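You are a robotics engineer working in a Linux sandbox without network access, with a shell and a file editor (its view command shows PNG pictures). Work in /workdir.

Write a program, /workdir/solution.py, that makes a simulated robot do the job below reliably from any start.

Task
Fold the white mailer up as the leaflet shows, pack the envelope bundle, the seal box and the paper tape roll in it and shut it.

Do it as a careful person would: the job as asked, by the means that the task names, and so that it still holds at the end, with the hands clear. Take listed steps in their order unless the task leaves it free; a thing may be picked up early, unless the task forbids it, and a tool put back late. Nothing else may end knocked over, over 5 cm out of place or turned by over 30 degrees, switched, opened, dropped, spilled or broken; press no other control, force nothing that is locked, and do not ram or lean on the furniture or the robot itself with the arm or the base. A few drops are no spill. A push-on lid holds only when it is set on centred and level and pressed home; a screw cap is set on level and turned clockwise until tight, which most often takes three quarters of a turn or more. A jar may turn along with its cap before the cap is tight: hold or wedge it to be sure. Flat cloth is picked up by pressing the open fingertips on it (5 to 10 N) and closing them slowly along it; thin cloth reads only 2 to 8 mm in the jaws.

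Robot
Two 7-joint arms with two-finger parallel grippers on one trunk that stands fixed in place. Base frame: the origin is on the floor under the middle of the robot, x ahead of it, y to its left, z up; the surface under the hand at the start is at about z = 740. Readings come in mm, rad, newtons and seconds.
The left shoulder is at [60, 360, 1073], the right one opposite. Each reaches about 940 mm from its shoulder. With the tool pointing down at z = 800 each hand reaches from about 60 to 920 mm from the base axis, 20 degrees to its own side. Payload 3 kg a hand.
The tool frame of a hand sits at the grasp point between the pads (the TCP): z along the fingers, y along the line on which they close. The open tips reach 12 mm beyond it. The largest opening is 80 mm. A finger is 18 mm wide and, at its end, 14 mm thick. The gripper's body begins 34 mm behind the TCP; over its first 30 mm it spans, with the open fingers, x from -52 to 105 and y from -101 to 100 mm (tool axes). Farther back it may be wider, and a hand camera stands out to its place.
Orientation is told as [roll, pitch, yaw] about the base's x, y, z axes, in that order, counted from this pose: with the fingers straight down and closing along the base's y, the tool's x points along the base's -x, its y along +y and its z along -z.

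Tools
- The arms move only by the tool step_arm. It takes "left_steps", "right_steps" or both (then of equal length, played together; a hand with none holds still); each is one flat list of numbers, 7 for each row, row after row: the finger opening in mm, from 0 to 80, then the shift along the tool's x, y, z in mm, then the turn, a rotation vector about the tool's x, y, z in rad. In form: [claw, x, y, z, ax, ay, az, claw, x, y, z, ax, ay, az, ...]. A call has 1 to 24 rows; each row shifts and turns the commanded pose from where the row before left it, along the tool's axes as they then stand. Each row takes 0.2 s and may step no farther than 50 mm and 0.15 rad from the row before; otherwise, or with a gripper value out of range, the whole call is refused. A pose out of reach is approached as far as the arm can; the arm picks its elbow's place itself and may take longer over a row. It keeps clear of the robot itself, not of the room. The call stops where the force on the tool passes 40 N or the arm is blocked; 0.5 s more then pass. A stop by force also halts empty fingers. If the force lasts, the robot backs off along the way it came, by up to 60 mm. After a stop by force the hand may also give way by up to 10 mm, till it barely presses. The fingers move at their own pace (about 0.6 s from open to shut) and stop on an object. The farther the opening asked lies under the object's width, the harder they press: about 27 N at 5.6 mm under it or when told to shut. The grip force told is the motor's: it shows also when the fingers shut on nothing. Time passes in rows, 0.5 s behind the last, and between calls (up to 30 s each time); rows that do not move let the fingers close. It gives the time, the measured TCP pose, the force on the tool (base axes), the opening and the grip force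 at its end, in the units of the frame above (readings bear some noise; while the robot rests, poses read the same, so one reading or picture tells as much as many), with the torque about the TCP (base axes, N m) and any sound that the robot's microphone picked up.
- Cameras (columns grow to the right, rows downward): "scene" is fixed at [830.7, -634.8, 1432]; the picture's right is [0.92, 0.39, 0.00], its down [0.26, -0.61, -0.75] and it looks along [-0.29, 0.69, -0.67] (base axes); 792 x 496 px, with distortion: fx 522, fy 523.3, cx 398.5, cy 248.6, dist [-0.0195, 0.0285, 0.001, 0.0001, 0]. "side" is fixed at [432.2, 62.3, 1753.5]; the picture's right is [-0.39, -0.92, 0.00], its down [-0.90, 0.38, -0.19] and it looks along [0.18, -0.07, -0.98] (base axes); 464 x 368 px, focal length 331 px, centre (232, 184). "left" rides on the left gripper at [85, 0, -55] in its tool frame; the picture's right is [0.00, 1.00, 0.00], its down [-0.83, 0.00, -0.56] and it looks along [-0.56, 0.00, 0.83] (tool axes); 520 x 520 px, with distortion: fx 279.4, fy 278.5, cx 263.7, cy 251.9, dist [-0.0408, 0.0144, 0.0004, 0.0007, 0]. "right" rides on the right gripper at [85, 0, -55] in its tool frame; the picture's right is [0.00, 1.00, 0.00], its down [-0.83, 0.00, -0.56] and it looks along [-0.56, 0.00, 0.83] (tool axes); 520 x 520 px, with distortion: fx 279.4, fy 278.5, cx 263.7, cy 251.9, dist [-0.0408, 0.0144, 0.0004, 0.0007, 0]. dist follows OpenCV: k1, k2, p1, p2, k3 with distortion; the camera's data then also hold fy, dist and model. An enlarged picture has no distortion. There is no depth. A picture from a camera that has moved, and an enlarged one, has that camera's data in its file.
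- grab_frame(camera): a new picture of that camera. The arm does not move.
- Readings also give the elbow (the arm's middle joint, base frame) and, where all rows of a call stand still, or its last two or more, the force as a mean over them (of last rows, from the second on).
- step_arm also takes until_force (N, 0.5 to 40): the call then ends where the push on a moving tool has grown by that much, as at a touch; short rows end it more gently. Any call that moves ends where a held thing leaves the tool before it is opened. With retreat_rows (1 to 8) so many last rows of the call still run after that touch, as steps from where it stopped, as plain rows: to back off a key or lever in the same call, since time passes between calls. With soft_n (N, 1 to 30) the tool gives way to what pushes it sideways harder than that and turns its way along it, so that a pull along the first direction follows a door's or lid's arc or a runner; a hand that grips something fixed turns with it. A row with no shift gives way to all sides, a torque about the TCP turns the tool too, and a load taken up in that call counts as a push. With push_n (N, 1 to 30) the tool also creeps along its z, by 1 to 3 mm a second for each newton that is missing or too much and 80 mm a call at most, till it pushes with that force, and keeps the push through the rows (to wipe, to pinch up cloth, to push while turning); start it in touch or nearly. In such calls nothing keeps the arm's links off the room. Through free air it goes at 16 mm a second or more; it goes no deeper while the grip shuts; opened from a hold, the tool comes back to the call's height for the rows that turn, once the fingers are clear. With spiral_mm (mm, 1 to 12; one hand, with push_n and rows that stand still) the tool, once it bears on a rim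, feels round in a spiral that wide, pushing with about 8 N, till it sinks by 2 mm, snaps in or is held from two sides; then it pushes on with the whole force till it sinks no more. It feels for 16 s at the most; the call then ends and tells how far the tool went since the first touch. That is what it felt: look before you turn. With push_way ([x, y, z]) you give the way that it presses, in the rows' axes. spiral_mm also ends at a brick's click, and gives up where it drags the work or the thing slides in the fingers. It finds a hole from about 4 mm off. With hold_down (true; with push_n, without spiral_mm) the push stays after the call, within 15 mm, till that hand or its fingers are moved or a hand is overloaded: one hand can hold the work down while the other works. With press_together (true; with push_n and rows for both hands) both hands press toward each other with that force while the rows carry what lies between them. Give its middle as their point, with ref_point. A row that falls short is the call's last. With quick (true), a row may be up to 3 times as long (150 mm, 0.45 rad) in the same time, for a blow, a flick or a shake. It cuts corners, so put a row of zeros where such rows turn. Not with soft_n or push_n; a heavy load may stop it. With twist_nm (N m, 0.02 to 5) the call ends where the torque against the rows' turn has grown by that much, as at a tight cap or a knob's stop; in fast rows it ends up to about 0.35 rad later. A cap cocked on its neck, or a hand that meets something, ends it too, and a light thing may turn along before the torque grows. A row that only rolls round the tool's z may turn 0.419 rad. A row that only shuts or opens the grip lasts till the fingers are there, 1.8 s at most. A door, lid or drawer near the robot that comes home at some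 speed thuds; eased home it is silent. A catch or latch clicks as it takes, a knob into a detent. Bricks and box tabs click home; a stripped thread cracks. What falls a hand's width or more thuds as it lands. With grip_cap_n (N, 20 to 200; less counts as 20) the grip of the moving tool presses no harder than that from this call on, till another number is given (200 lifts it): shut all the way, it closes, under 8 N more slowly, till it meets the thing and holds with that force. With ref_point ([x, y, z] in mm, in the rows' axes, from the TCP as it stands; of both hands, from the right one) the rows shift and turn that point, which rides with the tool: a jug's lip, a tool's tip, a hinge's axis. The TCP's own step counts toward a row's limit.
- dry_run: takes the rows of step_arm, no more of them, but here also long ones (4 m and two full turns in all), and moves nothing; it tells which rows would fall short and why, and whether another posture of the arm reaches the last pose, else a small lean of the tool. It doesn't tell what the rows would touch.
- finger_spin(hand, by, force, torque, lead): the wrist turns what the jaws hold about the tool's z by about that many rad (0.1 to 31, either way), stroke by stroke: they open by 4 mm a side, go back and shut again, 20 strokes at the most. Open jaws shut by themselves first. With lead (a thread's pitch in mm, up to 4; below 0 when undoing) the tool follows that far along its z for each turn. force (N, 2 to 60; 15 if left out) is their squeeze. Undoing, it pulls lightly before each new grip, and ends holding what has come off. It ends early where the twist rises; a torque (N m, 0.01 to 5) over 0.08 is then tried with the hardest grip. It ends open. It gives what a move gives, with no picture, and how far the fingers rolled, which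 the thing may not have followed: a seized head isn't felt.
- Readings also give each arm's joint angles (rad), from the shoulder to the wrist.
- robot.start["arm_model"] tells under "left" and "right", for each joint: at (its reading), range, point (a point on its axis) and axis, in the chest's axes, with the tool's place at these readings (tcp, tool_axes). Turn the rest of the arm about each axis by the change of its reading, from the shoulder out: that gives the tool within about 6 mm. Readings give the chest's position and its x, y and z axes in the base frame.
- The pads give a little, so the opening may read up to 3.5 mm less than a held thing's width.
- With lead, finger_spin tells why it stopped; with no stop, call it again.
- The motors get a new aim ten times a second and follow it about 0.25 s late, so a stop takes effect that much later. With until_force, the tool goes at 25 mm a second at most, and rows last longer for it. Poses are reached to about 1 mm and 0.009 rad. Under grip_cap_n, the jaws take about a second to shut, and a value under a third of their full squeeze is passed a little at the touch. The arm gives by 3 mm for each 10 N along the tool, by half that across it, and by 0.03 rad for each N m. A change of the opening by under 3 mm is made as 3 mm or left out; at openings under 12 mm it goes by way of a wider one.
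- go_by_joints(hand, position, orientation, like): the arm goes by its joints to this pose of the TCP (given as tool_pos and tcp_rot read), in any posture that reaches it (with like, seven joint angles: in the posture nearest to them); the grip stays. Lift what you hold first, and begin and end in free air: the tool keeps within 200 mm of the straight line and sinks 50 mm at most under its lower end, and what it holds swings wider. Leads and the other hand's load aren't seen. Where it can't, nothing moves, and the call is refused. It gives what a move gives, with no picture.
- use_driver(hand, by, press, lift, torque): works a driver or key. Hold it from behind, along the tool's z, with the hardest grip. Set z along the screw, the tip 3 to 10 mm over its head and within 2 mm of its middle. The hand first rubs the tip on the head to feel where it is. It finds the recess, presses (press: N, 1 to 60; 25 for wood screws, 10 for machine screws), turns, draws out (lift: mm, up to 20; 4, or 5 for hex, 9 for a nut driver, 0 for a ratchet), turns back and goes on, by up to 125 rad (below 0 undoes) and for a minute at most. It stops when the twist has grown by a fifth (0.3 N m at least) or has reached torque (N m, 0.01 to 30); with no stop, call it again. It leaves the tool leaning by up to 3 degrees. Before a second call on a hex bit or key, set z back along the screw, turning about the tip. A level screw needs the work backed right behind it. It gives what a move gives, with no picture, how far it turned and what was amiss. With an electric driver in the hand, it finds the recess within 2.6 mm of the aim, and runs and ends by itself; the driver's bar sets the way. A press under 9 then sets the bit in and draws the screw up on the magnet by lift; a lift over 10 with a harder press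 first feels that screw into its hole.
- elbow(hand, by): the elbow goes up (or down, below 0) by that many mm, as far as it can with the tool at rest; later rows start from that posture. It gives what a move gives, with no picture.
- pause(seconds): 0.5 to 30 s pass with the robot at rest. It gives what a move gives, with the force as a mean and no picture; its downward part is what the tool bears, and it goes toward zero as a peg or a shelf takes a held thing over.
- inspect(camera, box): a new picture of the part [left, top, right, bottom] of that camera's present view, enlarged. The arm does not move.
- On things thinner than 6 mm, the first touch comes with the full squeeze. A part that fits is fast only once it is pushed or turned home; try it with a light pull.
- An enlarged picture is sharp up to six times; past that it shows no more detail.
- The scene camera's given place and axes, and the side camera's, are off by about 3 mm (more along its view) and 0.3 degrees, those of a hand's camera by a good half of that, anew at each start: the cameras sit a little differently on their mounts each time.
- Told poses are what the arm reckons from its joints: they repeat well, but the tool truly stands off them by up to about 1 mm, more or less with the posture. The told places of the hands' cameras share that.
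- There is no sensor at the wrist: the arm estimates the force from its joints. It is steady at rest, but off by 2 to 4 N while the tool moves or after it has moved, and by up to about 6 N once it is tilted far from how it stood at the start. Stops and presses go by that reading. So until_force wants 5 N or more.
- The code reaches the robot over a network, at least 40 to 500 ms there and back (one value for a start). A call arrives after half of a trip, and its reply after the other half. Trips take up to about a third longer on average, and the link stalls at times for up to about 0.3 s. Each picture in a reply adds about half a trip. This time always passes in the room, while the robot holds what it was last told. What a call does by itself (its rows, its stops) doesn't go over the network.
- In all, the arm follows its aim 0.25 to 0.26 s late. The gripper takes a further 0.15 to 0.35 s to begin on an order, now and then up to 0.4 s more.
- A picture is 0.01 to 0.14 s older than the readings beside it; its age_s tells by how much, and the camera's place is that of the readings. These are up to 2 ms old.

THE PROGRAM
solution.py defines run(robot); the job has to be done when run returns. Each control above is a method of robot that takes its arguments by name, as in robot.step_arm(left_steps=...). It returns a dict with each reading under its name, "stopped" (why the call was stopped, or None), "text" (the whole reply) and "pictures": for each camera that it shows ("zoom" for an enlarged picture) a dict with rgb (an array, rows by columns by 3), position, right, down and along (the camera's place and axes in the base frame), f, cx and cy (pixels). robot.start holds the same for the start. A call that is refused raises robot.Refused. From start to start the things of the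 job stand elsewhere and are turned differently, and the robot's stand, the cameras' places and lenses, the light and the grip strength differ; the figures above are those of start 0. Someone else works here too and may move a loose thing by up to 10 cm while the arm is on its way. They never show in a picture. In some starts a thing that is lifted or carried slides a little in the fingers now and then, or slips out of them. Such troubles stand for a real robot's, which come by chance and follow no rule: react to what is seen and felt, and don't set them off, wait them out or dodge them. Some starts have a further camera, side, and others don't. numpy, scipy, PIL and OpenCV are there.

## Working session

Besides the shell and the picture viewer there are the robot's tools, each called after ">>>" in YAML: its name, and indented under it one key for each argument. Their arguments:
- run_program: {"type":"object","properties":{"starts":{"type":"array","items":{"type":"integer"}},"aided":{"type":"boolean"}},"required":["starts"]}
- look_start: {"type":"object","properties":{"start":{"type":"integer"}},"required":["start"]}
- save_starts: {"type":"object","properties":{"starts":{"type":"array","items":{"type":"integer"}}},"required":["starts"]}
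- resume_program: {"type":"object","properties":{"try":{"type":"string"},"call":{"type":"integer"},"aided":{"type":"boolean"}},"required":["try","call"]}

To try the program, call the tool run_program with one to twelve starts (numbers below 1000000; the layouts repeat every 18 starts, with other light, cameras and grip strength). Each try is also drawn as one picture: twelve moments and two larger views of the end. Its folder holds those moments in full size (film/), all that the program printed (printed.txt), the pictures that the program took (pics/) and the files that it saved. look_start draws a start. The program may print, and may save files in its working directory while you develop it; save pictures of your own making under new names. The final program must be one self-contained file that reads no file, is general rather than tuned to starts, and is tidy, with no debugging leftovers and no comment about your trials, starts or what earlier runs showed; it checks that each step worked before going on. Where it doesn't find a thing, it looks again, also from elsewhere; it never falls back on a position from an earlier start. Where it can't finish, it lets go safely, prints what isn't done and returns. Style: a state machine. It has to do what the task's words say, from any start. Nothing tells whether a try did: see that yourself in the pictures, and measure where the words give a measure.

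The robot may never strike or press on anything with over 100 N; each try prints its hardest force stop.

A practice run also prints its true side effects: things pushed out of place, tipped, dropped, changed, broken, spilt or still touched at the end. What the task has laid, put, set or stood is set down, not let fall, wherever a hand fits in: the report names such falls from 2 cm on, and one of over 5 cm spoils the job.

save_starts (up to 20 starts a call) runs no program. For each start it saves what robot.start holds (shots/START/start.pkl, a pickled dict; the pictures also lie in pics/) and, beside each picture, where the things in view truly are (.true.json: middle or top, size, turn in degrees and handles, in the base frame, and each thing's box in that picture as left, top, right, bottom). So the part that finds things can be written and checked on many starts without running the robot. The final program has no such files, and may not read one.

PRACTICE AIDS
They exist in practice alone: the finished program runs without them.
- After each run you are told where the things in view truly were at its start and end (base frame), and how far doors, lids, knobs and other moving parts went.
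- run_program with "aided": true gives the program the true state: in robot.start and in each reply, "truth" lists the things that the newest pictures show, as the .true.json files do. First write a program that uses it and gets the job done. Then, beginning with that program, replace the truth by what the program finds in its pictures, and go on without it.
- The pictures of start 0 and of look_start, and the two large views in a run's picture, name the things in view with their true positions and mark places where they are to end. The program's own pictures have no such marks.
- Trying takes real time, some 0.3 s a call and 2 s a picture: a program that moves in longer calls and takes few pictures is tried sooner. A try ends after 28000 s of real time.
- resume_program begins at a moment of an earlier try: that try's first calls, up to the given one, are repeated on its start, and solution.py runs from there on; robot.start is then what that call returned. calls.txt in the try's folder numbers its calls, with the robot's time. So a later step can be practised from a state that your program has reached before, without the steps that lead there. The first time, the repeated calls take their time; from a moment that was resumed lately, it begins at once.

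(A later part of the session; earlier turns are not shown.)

```bash
cd /workdir; ls; wc -l src/*; cat src/a_base.py
```

```text
dev
pics
runs
shots
solution.py
src
start0
summ.py
  289 src/a_base.py
  146 src/b_model.py
  347 src/c_eyes.py
  464 src/d_ops.py
  113 src/e_plan.py
  416 src/f_job.py
  108 src/z_dev.py
 1883 total
"""Fold the white mailer, pack the three things in it and shut it."""
import re
from collections import Counter, namedtuple

import cv2
import numpy as np
from scipy.optimize import least_squares
from scipy.spatial.distance import cdist
from scipy.spatial.transform import Rotation

EX, EY, EZ = np.eye(3)
HANDS = ('left', 'right')
OUTWARD = {'left': 1, 'right': -1}
TABLE = 740.0       # nominal height of the table top; the hands feel the exact one
OVER_ALL = 260.0    # at this height a hand clears the standing lid
TIP = 11.5          # from the TCP to the end of a finger
FINGER = 13.5       # a fingertip's thickness; it is 2 * HALF wide
HALF = 9.0
DOWN = np.diag([-1.0, 1.0, -1.0])


class Trouble(Exception):
    """A step did not go as planned."""


# ---------------------------------------------------------------- geometry

def vec(*values):
    return np.array(values, float)


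def unit(vectors):
    return vectors / (np.linalg.norm(vectors, axis=-1, keepdims=True) + 1e-9)


def cos(degrees):
    return np.cos(np.radians(degrees))


def sin(degrees):
    return np.sin(np.radians(degrees))


def wrap(degrees):
    return (degrees + 180) % 360 - 180


def rot(axis, degrees):
    return Rotation.from_rotvec(np.asarray(axis, float) * np.radians(degrees)).as_matrix()


def rotvec(R):
    return Rotation.from_matrix(R).as_rotvec()


def bearing(direction):
    return np.degrees(np.arctan2(direction[1], direction[0]))


def attitude(heading, lean=0.0, roll=0.0):
    """Tool axes: fingers down, the camera's side toward `heading`; the hand then leans that
    way by `lean`, and sideways by `roll` (toward the tool's +y)."""
    return rot(EZ, heading - 180) @ rot(EY, -lean) @ rot(EX, -roll) @ DOWN


class Pose(namedtuple('Pose', 'p R opening')):
    """Place and axes of a TCP, with the opening of the jaws."""

    def shifted(self, by):
        return self._replace(p=self.p + by)

    def opened(self, opening):
        return self._replace(opening=opening)

    def toward(self, other, share):
        turn = Rotation.from_rotvec(rotvec(self.R.T @ other.R) * share).as_matrix()
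        return Pose(self.p + (other.p - self.p) * share, self.R @ turn, other.opening)


class Frame:
    """A frame that lies on the table: u along its yaw, v to the left of that, z up."""

    def __init__(self, x, y, yaw):
        self.origin = vec(x, y, TABLE)
        self.yaw = yaw
        self.R = rot(EZ, yaw)

    def place(self, points):
        return np.asarray(points, float) @ self.R.T + self.origin

    def local(self, points):
        return (np.asarray(points, float) - self.origin) @ self.R

    def pose(self, point, R, opening, part=(0, 0, 0)):
        """The pose that puts `part` of the hand (tool axes) at `point` of this frame."""
        return Pose(self.place(vec(*point) - R @ vec(*part)), self.R @ R, opening)

    def toward(self, other, share):
        x, y, _ = self.origin + (other.origin - self.origin) * share
        return Frame(x, y, self.yaw + wrap(other.yaw - self.yaw) * share)


# ---------------------------------------------------------------- the arms

ELBOW_OUT = 64.0    # with its elbow swung out so far, a wrist stays well bent and away from the other arm


def arm_at(model, angles):
    """The TCP's place, the tool's turn and the elbow's swing to the left, at these joint angles."""
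    R, shift, joints = np.eye(3), np.zeros(3), []
    for axis, point, at, angle in zip(model['axis'], model['point'], model['at'], angles):
        joints.append(R @ point + shift)
        turned = R @ rot(axis, np.degrees(angle - at))
        R, shift = turned, shift + (R - turned) @ point
    upper_arm, line = joints[3] - joints[0], unit(joints[4] - joints[0])
    up = unit(EZ - line * line[2])
    return R @ model['tcp'] + shift, R, bearing((upper_arm @ up, upper_arm @ np.cross(up, line)))


class Arms:
    """Turns lists of poses into step_arm calls and keeps track of where the hands are told to be."""

    def __init__(self, robot):
        self.robot = robot
        self.reply = robot.start
        self.clicks = 0
        self.aim = {hand: self.measured(hand) for hand in HANDS}

    def call(self, name, **arguments):
        try:
            reply = getattr(self.robot, name)(**arguments)
        except self.robot.Refused as refusal:
            raise Trouble(f'{name} was refused: {refusal}')
        if 'left_tool_pos' in reply:
            self.reply = reply
        self.clicks += any('click' in line for line in reply['text'].splitlines() if line.startswith('heard'))
        return reply

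    def measured(self, hand):
        R = Rotation.from_euler('xyz', self.reply[hand + '_tcp_rot']).as_matrix() @ DOWN
        return Pose(vec(*self.reply[hand + '_tool_pos']), R, float(np.clip(self.reply[hand + '_opening'], 0, 80)))

    def force(self, hand):
        return vec(*self.reply[hand + '_wrist_force'])

    def sync(self, hand):
        self.aim[hand] = self.measured(hand).opened(self.aim[hand].opening)

    def _rows(self, hand, way, step, turn):
        rows, last = [], self.aim[hand]
        for pose in way:
            shift, angle = np.linalg.norm(pose.p - last.p), np.linalg.norm(rotvec(last.R.T @ pose.R))
            count = max(1, int(np.ceil(max(shift / step, angle / turn) - 1e-6)))
            rows += [last.toward(pose, (i + 1) / count) for i in range(count)]
            last = pose
        return rows

    def _steps(self, hand, rows):
        steps, last = [], self.aim[hand]
        for pose in rows:
            steps += [pose.opening, *last.R.T @ (pose.p - last.p), *rotvec(last.R.T @ pose.R)]
            last = pose
        return [float(value) for value in steps]

    def play(self, ways, step=40.0, turn=0.14, **options):
        """Play the ways (hand -> poses) until a stop; returns its reason and the rows left over."""
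        rows = {hand: self._rows(hand, way, step, turn) for hand, way in ways.items()}
        count = max(map(len, rows.values()))
        rows = {hand: way + way[-1:] * (count - len(way)) for hand, way in rows.items()}
        for first in range(0, count, 24):
            part = {hand: way[first:first + 24] for hand, way in rows.items()}
            reply = self.call('step_arm', **{hand + '_steps': self._steps(hand, part[hand]) for hand in part}, **options)
            if reply['stopped']:
                found = re.search(r'row (\d+)', reply['stopped'])
                at = min(first + (int(found.group(1)) - 1 if found else 0), count - 1)
                for hand, way in rows.items():
                    self.aim[hand] = self.measured(hand).opened(way[at].opening)
                return reply['stopped'], {hand: way[at:] for hand, way in rows.items()}
            for hand in part:
                self.aim[hand] = part[hand][-1]
        return None, None

    def together(self, ways, step=40.0, turn=0.14, **options):
        """Play the ways to their end. One force stop is taken for a jolt; a second means an obstacle."""
        jolts = 0
        for _ in range(12):
            stop, ways = self.play(ways, step, turn, **options)
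            if not stop:
                return
            jolts += 'left the tool' not in stop
            if jolts > 1:
                break
        raise Trouble('a hand is blocked')

    def move(self, hand, *way, **options):
        self.together({hand: list(way)}, **options)

    def settle(self, hands):
        """In free air: check that the hands got where they were sent, and reckon on from there."""
        misses = [np.linalg.norm(self.measured(hand).p - self.aim[hand].p) for hand in hands]
        for hand in hands:
            self.sync(hand)
        if max(misses) > 15:
            raise Trouble('a place is out of reach')

    def heading(self, hand, R):
        """The camera's bearing, counted within the range that this wrist can roll through."""
        lowest = 95 if hand == 'right' else -95
        return (bearing(R[:, 0]) - lowest) % 360 + lowest

    def travel(self, goals, height=250.0):
        """Go up to `height` over the table, across, and down to the goals (hand -> pose)."""
        stages = [{}, {}, {}]
        for hand, goal in goals.items():
            start = self.aim[hand]
            level = np.clip(max(start.p[2], goal.p[2]), TABLE + height, TABLE + max(height, OVER_ALL))
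            top0, top1 = (pose.shifted(EZ * max(0, level - pose.p[2])) for pose in (start, goal))
            h0, h1 = self.heading(hand, start.R), self.heading(hand, goal.R)
            plain0, plain1 = top0._replace(R=rot(EZ, -h0) @ start.R), top1._replace(R=rot(EZ, -h1) @ goal.R)
            across = []
            for share in (0.25, 0.5, 0.75, 1):
                pose = plain0.toward(plain1, share)
                across.append(pose._replace(R=rot(EZ, h0 + (h1 - h0) * share) @ pose.R))
            for stage, way in zip(stages, ([top0], across, [goal])):
                stage[hand] = way
        ways = {hand: [] for hand in goals}
        for stage in stages:
            rows = {}
            for hand, way in stage.items():
                kept, self.aim[hand] = self.aim[hand], (ways[hand] or [self.aim[hand]])[-1]
                rows[hand] = self._rows(hand, way, 45.0, 0.14)
                self.aim[hand] = kept
            count = max(map(len, rows.values()))
            for hand in rows:
                ways[hand] += rows[hand] + rows[hand][-1:] * (count - len(rows[hand]))
        self.together({hand: way + way[-1:] * 3 for hand, way in ways.items()}, step=46.0, turn=0.145)
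        self.settle(goals)
        self.together({hand: [goal] for hand, goal in goals.items()})

    def set_elbow(self, hand, swing):
        """High in free air: swing the elbow out by this angle from straight up."""
        model, now = self.robot.start['arm_model'][hand], vec(*self.reply[hand + '_joint angles'])
        place, R, _ = arm_at(model, now)

        def errors(angles):
            new_place, new_R, new_swing = arm_at(model, angles)
            return [*new_place - place, *200 * rotvec(R.T @ new_R), 3 * (OUTWARD[hand] * new_swing - swing)]

        guess = vec(-1.2, 1, 1.7, 2.2, -0.8, 1.3, -0.3) if swing else vec(0.3, 0, 0, 2.2, 0, 1, -0.5)
        like = least_squares(errors, guess, bounds=np.transpose(model['range'])).x
        if np.abs(like - now).max() > 0.2:
            self.call('go_by_joints', hand=hand, position=self.reply[hand + '_tool_pos'],
                      orientation=self.reply[hand + '_tcp_rot'], like=like.tolist())
            self.sync(hand)

    def grip(self, hand, opening, **options):
        self.move(hand, self.aim[hand].opened(opening), **options)

    def wait(self, seconds):
        self.call('pause', seconds=seconds)

    def touch(self, hand, way, reach=12.0):
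        """Feel along `way` until something is met; returns the pose of the touch, or None."""
        stop, _ = self.play({hand: [self.aim[hand].shifted(way * reach)]}, step=1.5, until_force=6)
        if not stop:
            return None
        touched = self.aim[hand]
        self.play({hand: [touched.shifted(-way * 5)]})
        self.sync(hand)
        return touched

    def press(self, hand, newtons=23):
        """Press straight down with this hand and keep pressing."""
        for _ in range(4):
            pose = self.aim[hand]
            stop, _ = self.play({hand: [pose] * 3}, push_n=newtons, hold_down=True, push_way=[float(c) for c in -pose.R[2]])
            self.sync(hand)
            if not stop and self.force(hand)[2] > newtons / 2:
                return
        raise Trouble('the holding hand does not bear on the card')

    def lift_off(self, hand):
        """End a press."""
        clear = self.aim[hand].shifted(EZ * 40)
        for _ in range(2):
            stop, _ = self.play({hand: [clear]})
            self.sync(hand)
            if not stop:
                break
```

```bash
cd /workdir; cat src/f_job.py
```

```text
# ---------------------------------------------------------------- the job

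MIDDLE = vec(600, -50, TABLE)       # of the part of the table that the hands reach
OTHER = {'left': 'right', 'right': 'left'}
LOOKS = {1: (52, 38, 340), 2: (70, 36, 420)}      # with so many hands: heading outward, slant and distance
STEPS = {'survey': 'finding the blank and the three things', 'park': 'making room', 'align': 'laying the blank straight',
         'calibrate': 'measuring the blank',
         'start_lid': 'lifting the lid', 'start_front': 'lifting the front wall', 'raise_back': 'raising the back wall',
         'raise_front': 'raising the front wall', 'turn': 'turning the mailer', 'ears': 'folding the ears in',
         'start_side': 'lifting the sides', 'roll_side': 'locking the sides', 'pack': 'packing the three things',
         'wings': 'folding the wings', 'tuck': 'folding the tuck', 'shut': 'shutting the lid'}


class GiveUp(Exception):
    """A step has failed too often."""


class Job:
    """The state machine. Each state is a method: it checks on the last measurement whether its step is done,
    and names the next state if so; else it acts, and comes up again after a new look."""

    def __init__(self, robot):
        self.arms = Arms(robot)
        self.eyes = Eyes(self.arms)
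        self.folder = Folder(self.arms, self.confirm)
        self.packer = Packer(self.arms)
        self.mailer = self.table = self.plan = None
        self.places, self.packed = {}, []
        self.side = 1               # the side being worked: its hand works, the other one holds
        self.locked = set()
        self.level = 0.0            # of the table beside the side being worked
        self.started = False        # whether that side has just been lifted a little
        self.held = None            # the hand that pinches the front wall, and its grip
        self.pressing = None        # the hand that presses on a rim
        self.carried = None         # the hand that carries a thing, and its grasp
        self.before = None          # after an action, till the next look: the earlier angles of the folds it worked
        self.calibrated = False
        self.tries = Counter()

    def run(self, state='survey'):
        try:
            while state != 'done':
                try:
                    if self.before is not None:
                        self.look()
                    state = getattr(self, state)()
                except Trouble as trouble:
                    print(f'While {STEPS[state]}: {trouble}.')
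                    self.attempt('getting over a trouble', 14)
                    self.back_off()
            print('The mailer is folded, packed and shut.')
        except GiveUp as reason:
            self.back_off()
            print(f'Given up on {reason}. Not done:', ', '.join(list(STEPS.values())[list(STEPS).index(state):]) + '.')

    def attempt(self, what, limit=4):
        self.tries[what] += 1
        if self.tries[what] > limit:
            raise GiveUp(what)

    def expect(self, folds):
        """Note what the coming action should do to the mailer; the next look measures it."""
        box, self.mailer = self.mailer, self.mailer.folded(folds)
        swaying = ['back wall', 'lid'] if box.folds['back wall'] > 45 and not self.locked else []
        self.before = {name: box.folds[name] for name in swaying + list(folds)}
        return box

    def begin(self, what, folds, leaning=None):
        """Count the try and get the arms ready; the hand that will lean far to its side keeps its elbow up."""
        self.attempt(what)
        for hand in self.free_hands():
            self.arms.set_elbow(hand, 0 if hand == leaning else ELBOW_OUT)
        return self.expect(folds)

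    def free_hands(self):
        return [hand for hand in HANDS if hand != self.pressing and not (self.held and hand == self.held[0])]

    @property
    def worker(self):
        return SIDES[self.side]

    @property
    def holder(self):
        return SIDES[-self.side]

    def panel(self, name):
        return f'{SIDES[self.side]} {name}'

    def fold(self, name):
        return self.mailer.folds[self.panel(name)]

    # Looking.

    def look(self):
        """Measure the mailer with the hands that are free; if it is not where it was, search for it."""
        hands = self.free_hands()
        points, earlier = (np.vstack(mailer.outlines()) for mailer in (self.mailer, self.mailer.folded(self.before)))
        moved = np.linalg.norm(points - earlier, axis=1) > 1
        parts = np.vstack([points, earlier[moved]]), points[moved]
        middle = np.mean([(part.min(0) + part.max(0)) / 2 for part in parts if len(part)], 0)
        for turn in (0, 20, -20):
            heading, slant, distance = np.add(LOOKS[len(hands)], (turn, 0, 0))
            self.arms.travel({hand: Eyes.viewpoint(middle, 180 - OUTWARD[hand] * heading, slant, distance) for hand in hands})
            for hand in hands:
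                self.arms.set_elbow(hand, ELBOW_OUT)
            finds = [self.measure(hands, self.mailer)]
            if finds[0][0] < SURE:
                wide = [self.eyes.snap(hand) for hand in hands]
                finds.append(self.measure(hands, locate(wide, self.mailer, 160, range(-60, 61, 4))))
            share, found = max(finds, key=lambda find: find[0])
            if share > LIKELY:
                self.mailer, self.before = self.mailer.at(found).folded({name: found.folds[name] for name in self.before}), None
                return
        raise Trouble('the mailer is not to be seen')

    def measure(self, hands, guess):
        """The share of the mailer's edges that enlarged pictures show near `guess`, and the mailer as they show it."""
        points = np.vstack(guess.outlines() + guess.folded(self.before).outlines())
        views = [self.eyes.snap(hand, points) for hand in hands]
        found = track(views, guess, self.table.bare, self.before)
        return support(views, found, self.table.bare)[1], found

    def confirm(self, box, hands):
        """From close by: is the mailer still where the hands are about to take it?"""
        views = [self.eyes.snap(hand) for hand in hands]
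        if support(views, box, self.table.bare, 4)[1] < STILL_THERE:
            self.mailer, self.before = box, {}
            raise Trouble('the mailer has been moved')

    def overviews(self):
        """Pictures of the whole table, each time from a slightly different place."""
        self.attempt('searching the table', 16)
        x, y = ((440, 225), (500, 300), (400, 170))[(self.tries['searching the table'] - 1) % 3]
        self.arms.travel({hand: Pose(vec(x, OUTWARD[hand] * y - 35, TABLE + 380), attitude(180), 80) for hand in HANDS}, 300)
        return [self.eyes.snap(hand) for hand in HANDS]

    def search(self, thing):
        """Find a thing that is not where it was."""
        near = self.places[thing].origin
        hand = self.hand_for(near)
        self.arms.travel({hand: Eyes.viewpoint(near, 180 - OUTWARD[hand] * 30, 18, 340)})
        place = spot_thing([self.eyes.snap(hand)], thing, near, 200)
        for _ in range(3):
            place = place or spot_thing(self.overviews(), thing, MIDDLE, 480)
        if place is None:
            raise Trouble(f'the {thing.name} is not to be seen')
        return place

    def inside(self, thing, height):
        """Does the thing lie in the mailer?"""
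        box, hand = self.mailer, self.hand_for(self.mailer.origin)
        self.stand_aside([OTHER[hand]])
        self.arms.travel({hand: Eyes.viewpoint(box.origin, 180 - OUTWARD[hand] * 20, 8, 340)})
        return spot_thing([self.eyes.snap(hand, patch(box, -90, 90, -60, 60))], thing, box.origin, 49, height, 0.3) is not None

    # Holding and letting go.

    def hold(self, grip):
        """Have the holder pinch the front wall; returns whether it did so already."""
        if self.held == (self.holder, grip):
            return True
        if not self.held:
            self.folder.pinch_front(self.begin(f'holding the front wall {grip[0]} mm from its middle', {}), self.holder, grip)
            self.held = self.holder, grip
        else:
            self.let_go()
        return False

    def let_go(self):
        if self.held:
            held, self.held = self.held, None
            self.folder.let_go_front(self.expect({}), *held)
        if self.pressing:
            hand, self.pressing = self.pressing, None
            self.arms.lift_off(hand)

    def stand_aside(self, hands):
        y = self.mailer.origin[1]
        self.arms.travel({hand: Pose(vec(450, y + OUTWARD[hand] * 330, TABLE + 290), attitude(180 - OUTWARD[hand] * 30), 80)
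                          for hand in hands})

    def back_off(self):
        """After a trouble: set down what is carried, open the hands and lift them clear."""
        arms, carried = self.arms, self.carried
        self.held = self.pressing = self.carried = None
        if self.table and self.before is None:
            self.before = {}
        for hand in HANDS:
            arms.sync(hand)
            try:
                if carried and carried[0] == hand and abs(arms.measured(hand).opening - carried[1].width) < 6:
                    self.packer.lower(hand)
                pose = arms.aim[hand].opened(min(80, arms.measured(hand).opening + 25))
                if pose.p[2] < TABLE + 240:
                    arms.move(hand, pose, pose, pose.shifted(EZ * 10 - pose.R[:, 2] * 50), step=10)
            except Trouble as trouble:
                print(f'While backing off: {trouble}.')

    def hand_for(self, point):
        middle = self.mailer.origin[1] if self.locked else self.plan.upright.origin[1]
        return 'left' if point[1] > middle else 'right'

    def take(self, thing):
        """Pick a thing up, aiming at it anew from close above."""
        others = [footprint(other, place) for other, place in self.places.items() if other not in (thing, *self.packed)]
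        for _ in range(4):
            hand = self.hand_for(self.places[thing].origin)
            aimed = self.table.grasp(thing, self.places[thing], hand, others, self.mailer)
            self.stand_aside([OTHER[hand]])
            self.packer.hover(hand, aimed)
            seen = spot_thing([self.eyes.snap(hand)], thing, aimed.frame.origin, 30)
            self.places[thing] = seen or self.search(thing)
            grasp = self.table.grasp(thing, self.places[thing], hand, others, self.mailer)
            if seen and np.linalg.norm(seen.origin - aimed.frame.origin) < 12 and abs(wrap(grasp.frame.yaw - aimed.frame.yaw)) < 35:
                self.carried = hand, grasp
                self.packer.pick(hand, grasp)
                return hand, grasp
        raise Trouble(f'the {thing.name} does not stay in place')

    # The states.

    def survey(self):
        self.attempt(STEPS['survey'], 10)
        anywhere = np.ones(MAP_POINTS.shape[:2], bool)
        views = self.overviews()
        blank = fit(views, locate(views, Mailer(*MIDDLE[:2], 0), 260, range(0, 360, 5)), anywhere, {}, (10, 5, 3))
        x, y, _ = blank.place(PIVOT)
        self.arms.travel({hand: Pose(vec(x, y + OUTWARD[hand] * 160, TABLE + 310), attitude(180 - OUTWARD[hand] * 90, -15), 80)
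                          for hand in HANDS}, 300)
        views += [self.eyes.snap(hand) for hand in HANDS]
        blank = self.eyes.calibrate(views, blank, anywhere)
        if min(support(pair, blank, anywhere)[1] for pair in (views[:2], views[2:])) < LIKELY:
            raise Trouble('the blank is not to be seen')
        places = {thing: spot_thing(views[2:], thing, MIDDLE, 480) or spot_thing(views[:2], thing, MIDDLE, 480) for thing in THINGS}
        for thing, place in places.items():
            if place is None:
                raise Trouble(f'the {thing.name} is not to be seen')
        self.mailer, self.places, self.table = blank, places, Table(views, blank, places)
        self.plan = self.table.plan(blank, places)
        self.side = 1 if self.plan.flat.yaw else -1
        return 'park' if self.plan.parking else 'align'

    def park(self):
        self.attempt(STEPS['park'], 7)
        thing, spot = next(iter(self.plan.parking.items()))
        hand, grasp = self.take(thing)
        self.packer.put_down(hand, grasp, Frame(*spot.origin[:2], -90 - OUTWARD[hand] * 30))
        self.carried = None
        return 'survey'

    def align(self):
        x, y, _ = np.abs(self.mailer.origin - self.plan.flat.origin)
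        if x < 10 and y < 20 and abs(wrap(self.mailer.yaw - self.plan.flat.yaw)) < 4:
            return 'start_lid' if self.calibrated else 'calibrate'
        blank = self.begin(STEPS['align'], {})
        self.mailer = blank.at(self.plan.flat)
        self.folder.slide(blank, self.plan.flat, self.plan.corners)
        return 'align'

    def calibrate(self):
        """See the flat blank from the postures of the later looks, and from close by."""
        blank, views = self.begin(STEPS['calibrate'], {}), []
        for hand in HANDS:
            self.stand_aside([OTHER[hand]])
            for heading, slant, distance in (*LOOKS.values(), (100, 20, 190), (0, 20, 190)):
                self.arms.travel({hand: Eyes.viewpoint(blank.place(PIVOT), 180 - OUTWARD[hand] * heading, slant, distance)}, 120)
                views.append(self.eyes.snap(hand, np.vstack(blank.outlines())))
        blank = self.eyes.calibrate(views, blank, self.table.bare)
        if min(support([view], blank, self.table.bare)[1] for view in views) < LIKELY:
            self.eyes.errors = {hand: np.zeros(6) for hand in HANDS}
            raise Trouble('the pictures of the blank do not agree')
        self.mailer, self.before, self.calibrated = blank, None, True
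        return 'align'

    def start_lid(self):
        if self.mailer.height('tuck') > 5:
            return 'start_front'
        firmer = self.tries[STEPS['start_lid']]
        self.folder.start_lid(self.begin(STEPS['start_lid'], {'back wall': 0, 'lid': 4}), self.holder, self.worker, firmer)
        return 'start_lid'

    def start_front(self):
        if self.mailer.height('front wall') > 9:
            return 'raise_back'
        firmer = self.tries[STEPS['start_front']]
        self.folder.start_front(self.begin(STEPS['start_front'], {'front wall': 17}), self.worker, self.holder, self.side, firmer)
        return 'start_front'

    def raise_back(self):
        if self.mailer.folds['back wall'] > 82:
            return 'raise_front'
        box = self.begin(STEPS['raise_back'], {'back wall': 91, 'lid': 9, 'right back ear': -19, 'left back ear': -19})
        self.folder.raise_back(box, self.holder, self.worker, self.side)
        return 'raise_back'

    def raise_front(self):
        if self.mailer.folds['front wall'] > 75:
            return 'turn'
        box = self.begin(STEPS['raise_front'], {'front wall': 86, 'right front ear': -8, 'left front ear': -8})
        self.folder.raise_front(box, self.worker, self.holder, self.side)
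        return 'raise_front'

    def turn(self):
        goal, grip = self.plan.upright, end_grip(-self.side)
        if np.linalg.norm(self.mailer.origin - goal.origin) < 20 and abs(wrap(self.mailer.yaw - goal.yaw)) < 8:
            return 'ears'
        self.attempt(STEPS['turn'])
        self.hold(grip)
        box = self.expect({})
        self.mailer = box.at(goal).folded({'back wall': 84, 'front wall': 89})
        self.folder.carry(box, goal, self.holder, grip)
        return 'turn'

    def ears(self):
        for name, way, rest in (('front ear', FRONT_EAR_WAY, 92), ('back ear', BACK_EAR_WAY, 85)):
            if self.fold(name) < 72:
                if self.hold(end_grip(-self.side)):
                    box = self.begin('folding the ' + self.panel(name), {self.panel(name): rest})
                    self.folder.fold_ear(box, self.worker, self.side, way)
                return 'ears'
        return 'start_side'

    def start_side(self):
        if self.mailer.height(self.panel('inner wall')) > (3.5 if self.started else 12):
            return 'roll_side'
        if self.hold(end_grip(-self.side)):
            what = 'lifting the ' + self.panel('side')
            box = self.begin(what, {self.panel('outer wall'): 0.5, self.panel('rim'): 7})
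            self.level = self.folder.start_side(box, self.worker, self.side, self.tries[what] - 1)
            self.started = True
        return 'start_side'

    def roll_side(self):
        if self.side in self.locked:
            self.side = -self.side
            return 'ears' if len(self.locked) < 2 else 'pack'
        if not self.hold(end_grip(-self.side)):
            return 'roll_side'
        chain = [self.panel(name) for name in ('outer wall', 'rim', 'inner wall')]
        box = self.begin('locking the ' + self.panel('side'), dict.fromkeys(chain, 90))
        self.before |= dict.fromkeys(chain, 0)
        self.started = False
        if box.folds[chain[0]] > 70:
            self.folder.straddle_side(box, self.worker, self.side)
        else:
            self.folder.roll_side(box, self.worker, self.side, self.level)
        if not self.folder.lock_side(box, self.worker, self.side):
            return 'start_side'
        self.locked.add(self.side)
        self.mailer = self.mailer.folded(dict.fromkeys(['back wall', 'front wall', self.panel('back ear'), self.panel('front ear')], 89))
        self.before = {'lid': box.folds['lid']}
        return 'roll_side'

    def pack(self):
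        if len(self.packed) == len(THINGS):
            return 'wings'
        if self.held:
            self.let_go()
            return 'pack'
        thing, height = THINGS[len(self.packed)], CARD + sum(thing.height for thing in self.packed)
        if self.tries['packing the ' + thing.name] and self.inside(thing, height):
            self.packed.append(thing)
            return 'pack'
        box = self.begin('packing the ' + thing.name, {})
        hand, grasp = self.take(thing)
        self.packer.bring(hand, grasp, box, -OUTWARD[hand])
        self.packer.lay(hand, grasp, box, -OUTWARD[hand], height)
        self.carried = None
        return 'pack'

    def wings(self):
        if self.fold('wing') > 80:
            self.side = -self.side
            if self.fold('wing') <= 80:
                return 'wings'
            self.side = 1 if self.mailer.origin[1] < 0 else -1
            return 'tuck'
        if self.hold(middle_grip(-self.side)):
            box = self.begin('folding the ' + self.panel('wing'), {self.panel('wing'): 97}, self.worker)
            self.folder.fold_wing(box, self.worker, self.side)
        return 'wings'

    def press_rim(self):
        """Have the holder press on its rim; returns whether it did so already."""
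        if self.pressing:
            return True
        if self.held:
            self.let_go()
        else:
            self.folder.hold_rim(self.begin('holding the rim', {}, self.holder), self.holder, -self.side)
            self.pressing = self.holder
        return False

    def tuck(self):
        if self.mailer.folds['tuck'] > 45:
            return 'shut'
        if self.press_rim():
            box = self.begin(STEPS['tuck'], {'lid': -11, 'tuck': 60})
            self.folder.bend_tuck(box, self.worker, self.side, box.folds['lid'])
        return 'tuck'

    def shut(self):
        if self.mailer.folds['lid'] > 85:
            self.stand_aside(HANDS)
            return 'done'
        if self.press_rim():
            box = self.begin(STEPS['shut'], {'lid': 90, 'tuck': 90})
            self.folder.shut_lid(box, self.worker, self.side, box.folds['lid'], box.folds['tuck'])
            self.let_go()
        return 'shut'


def run(robot):
    Job(robot).run()
```

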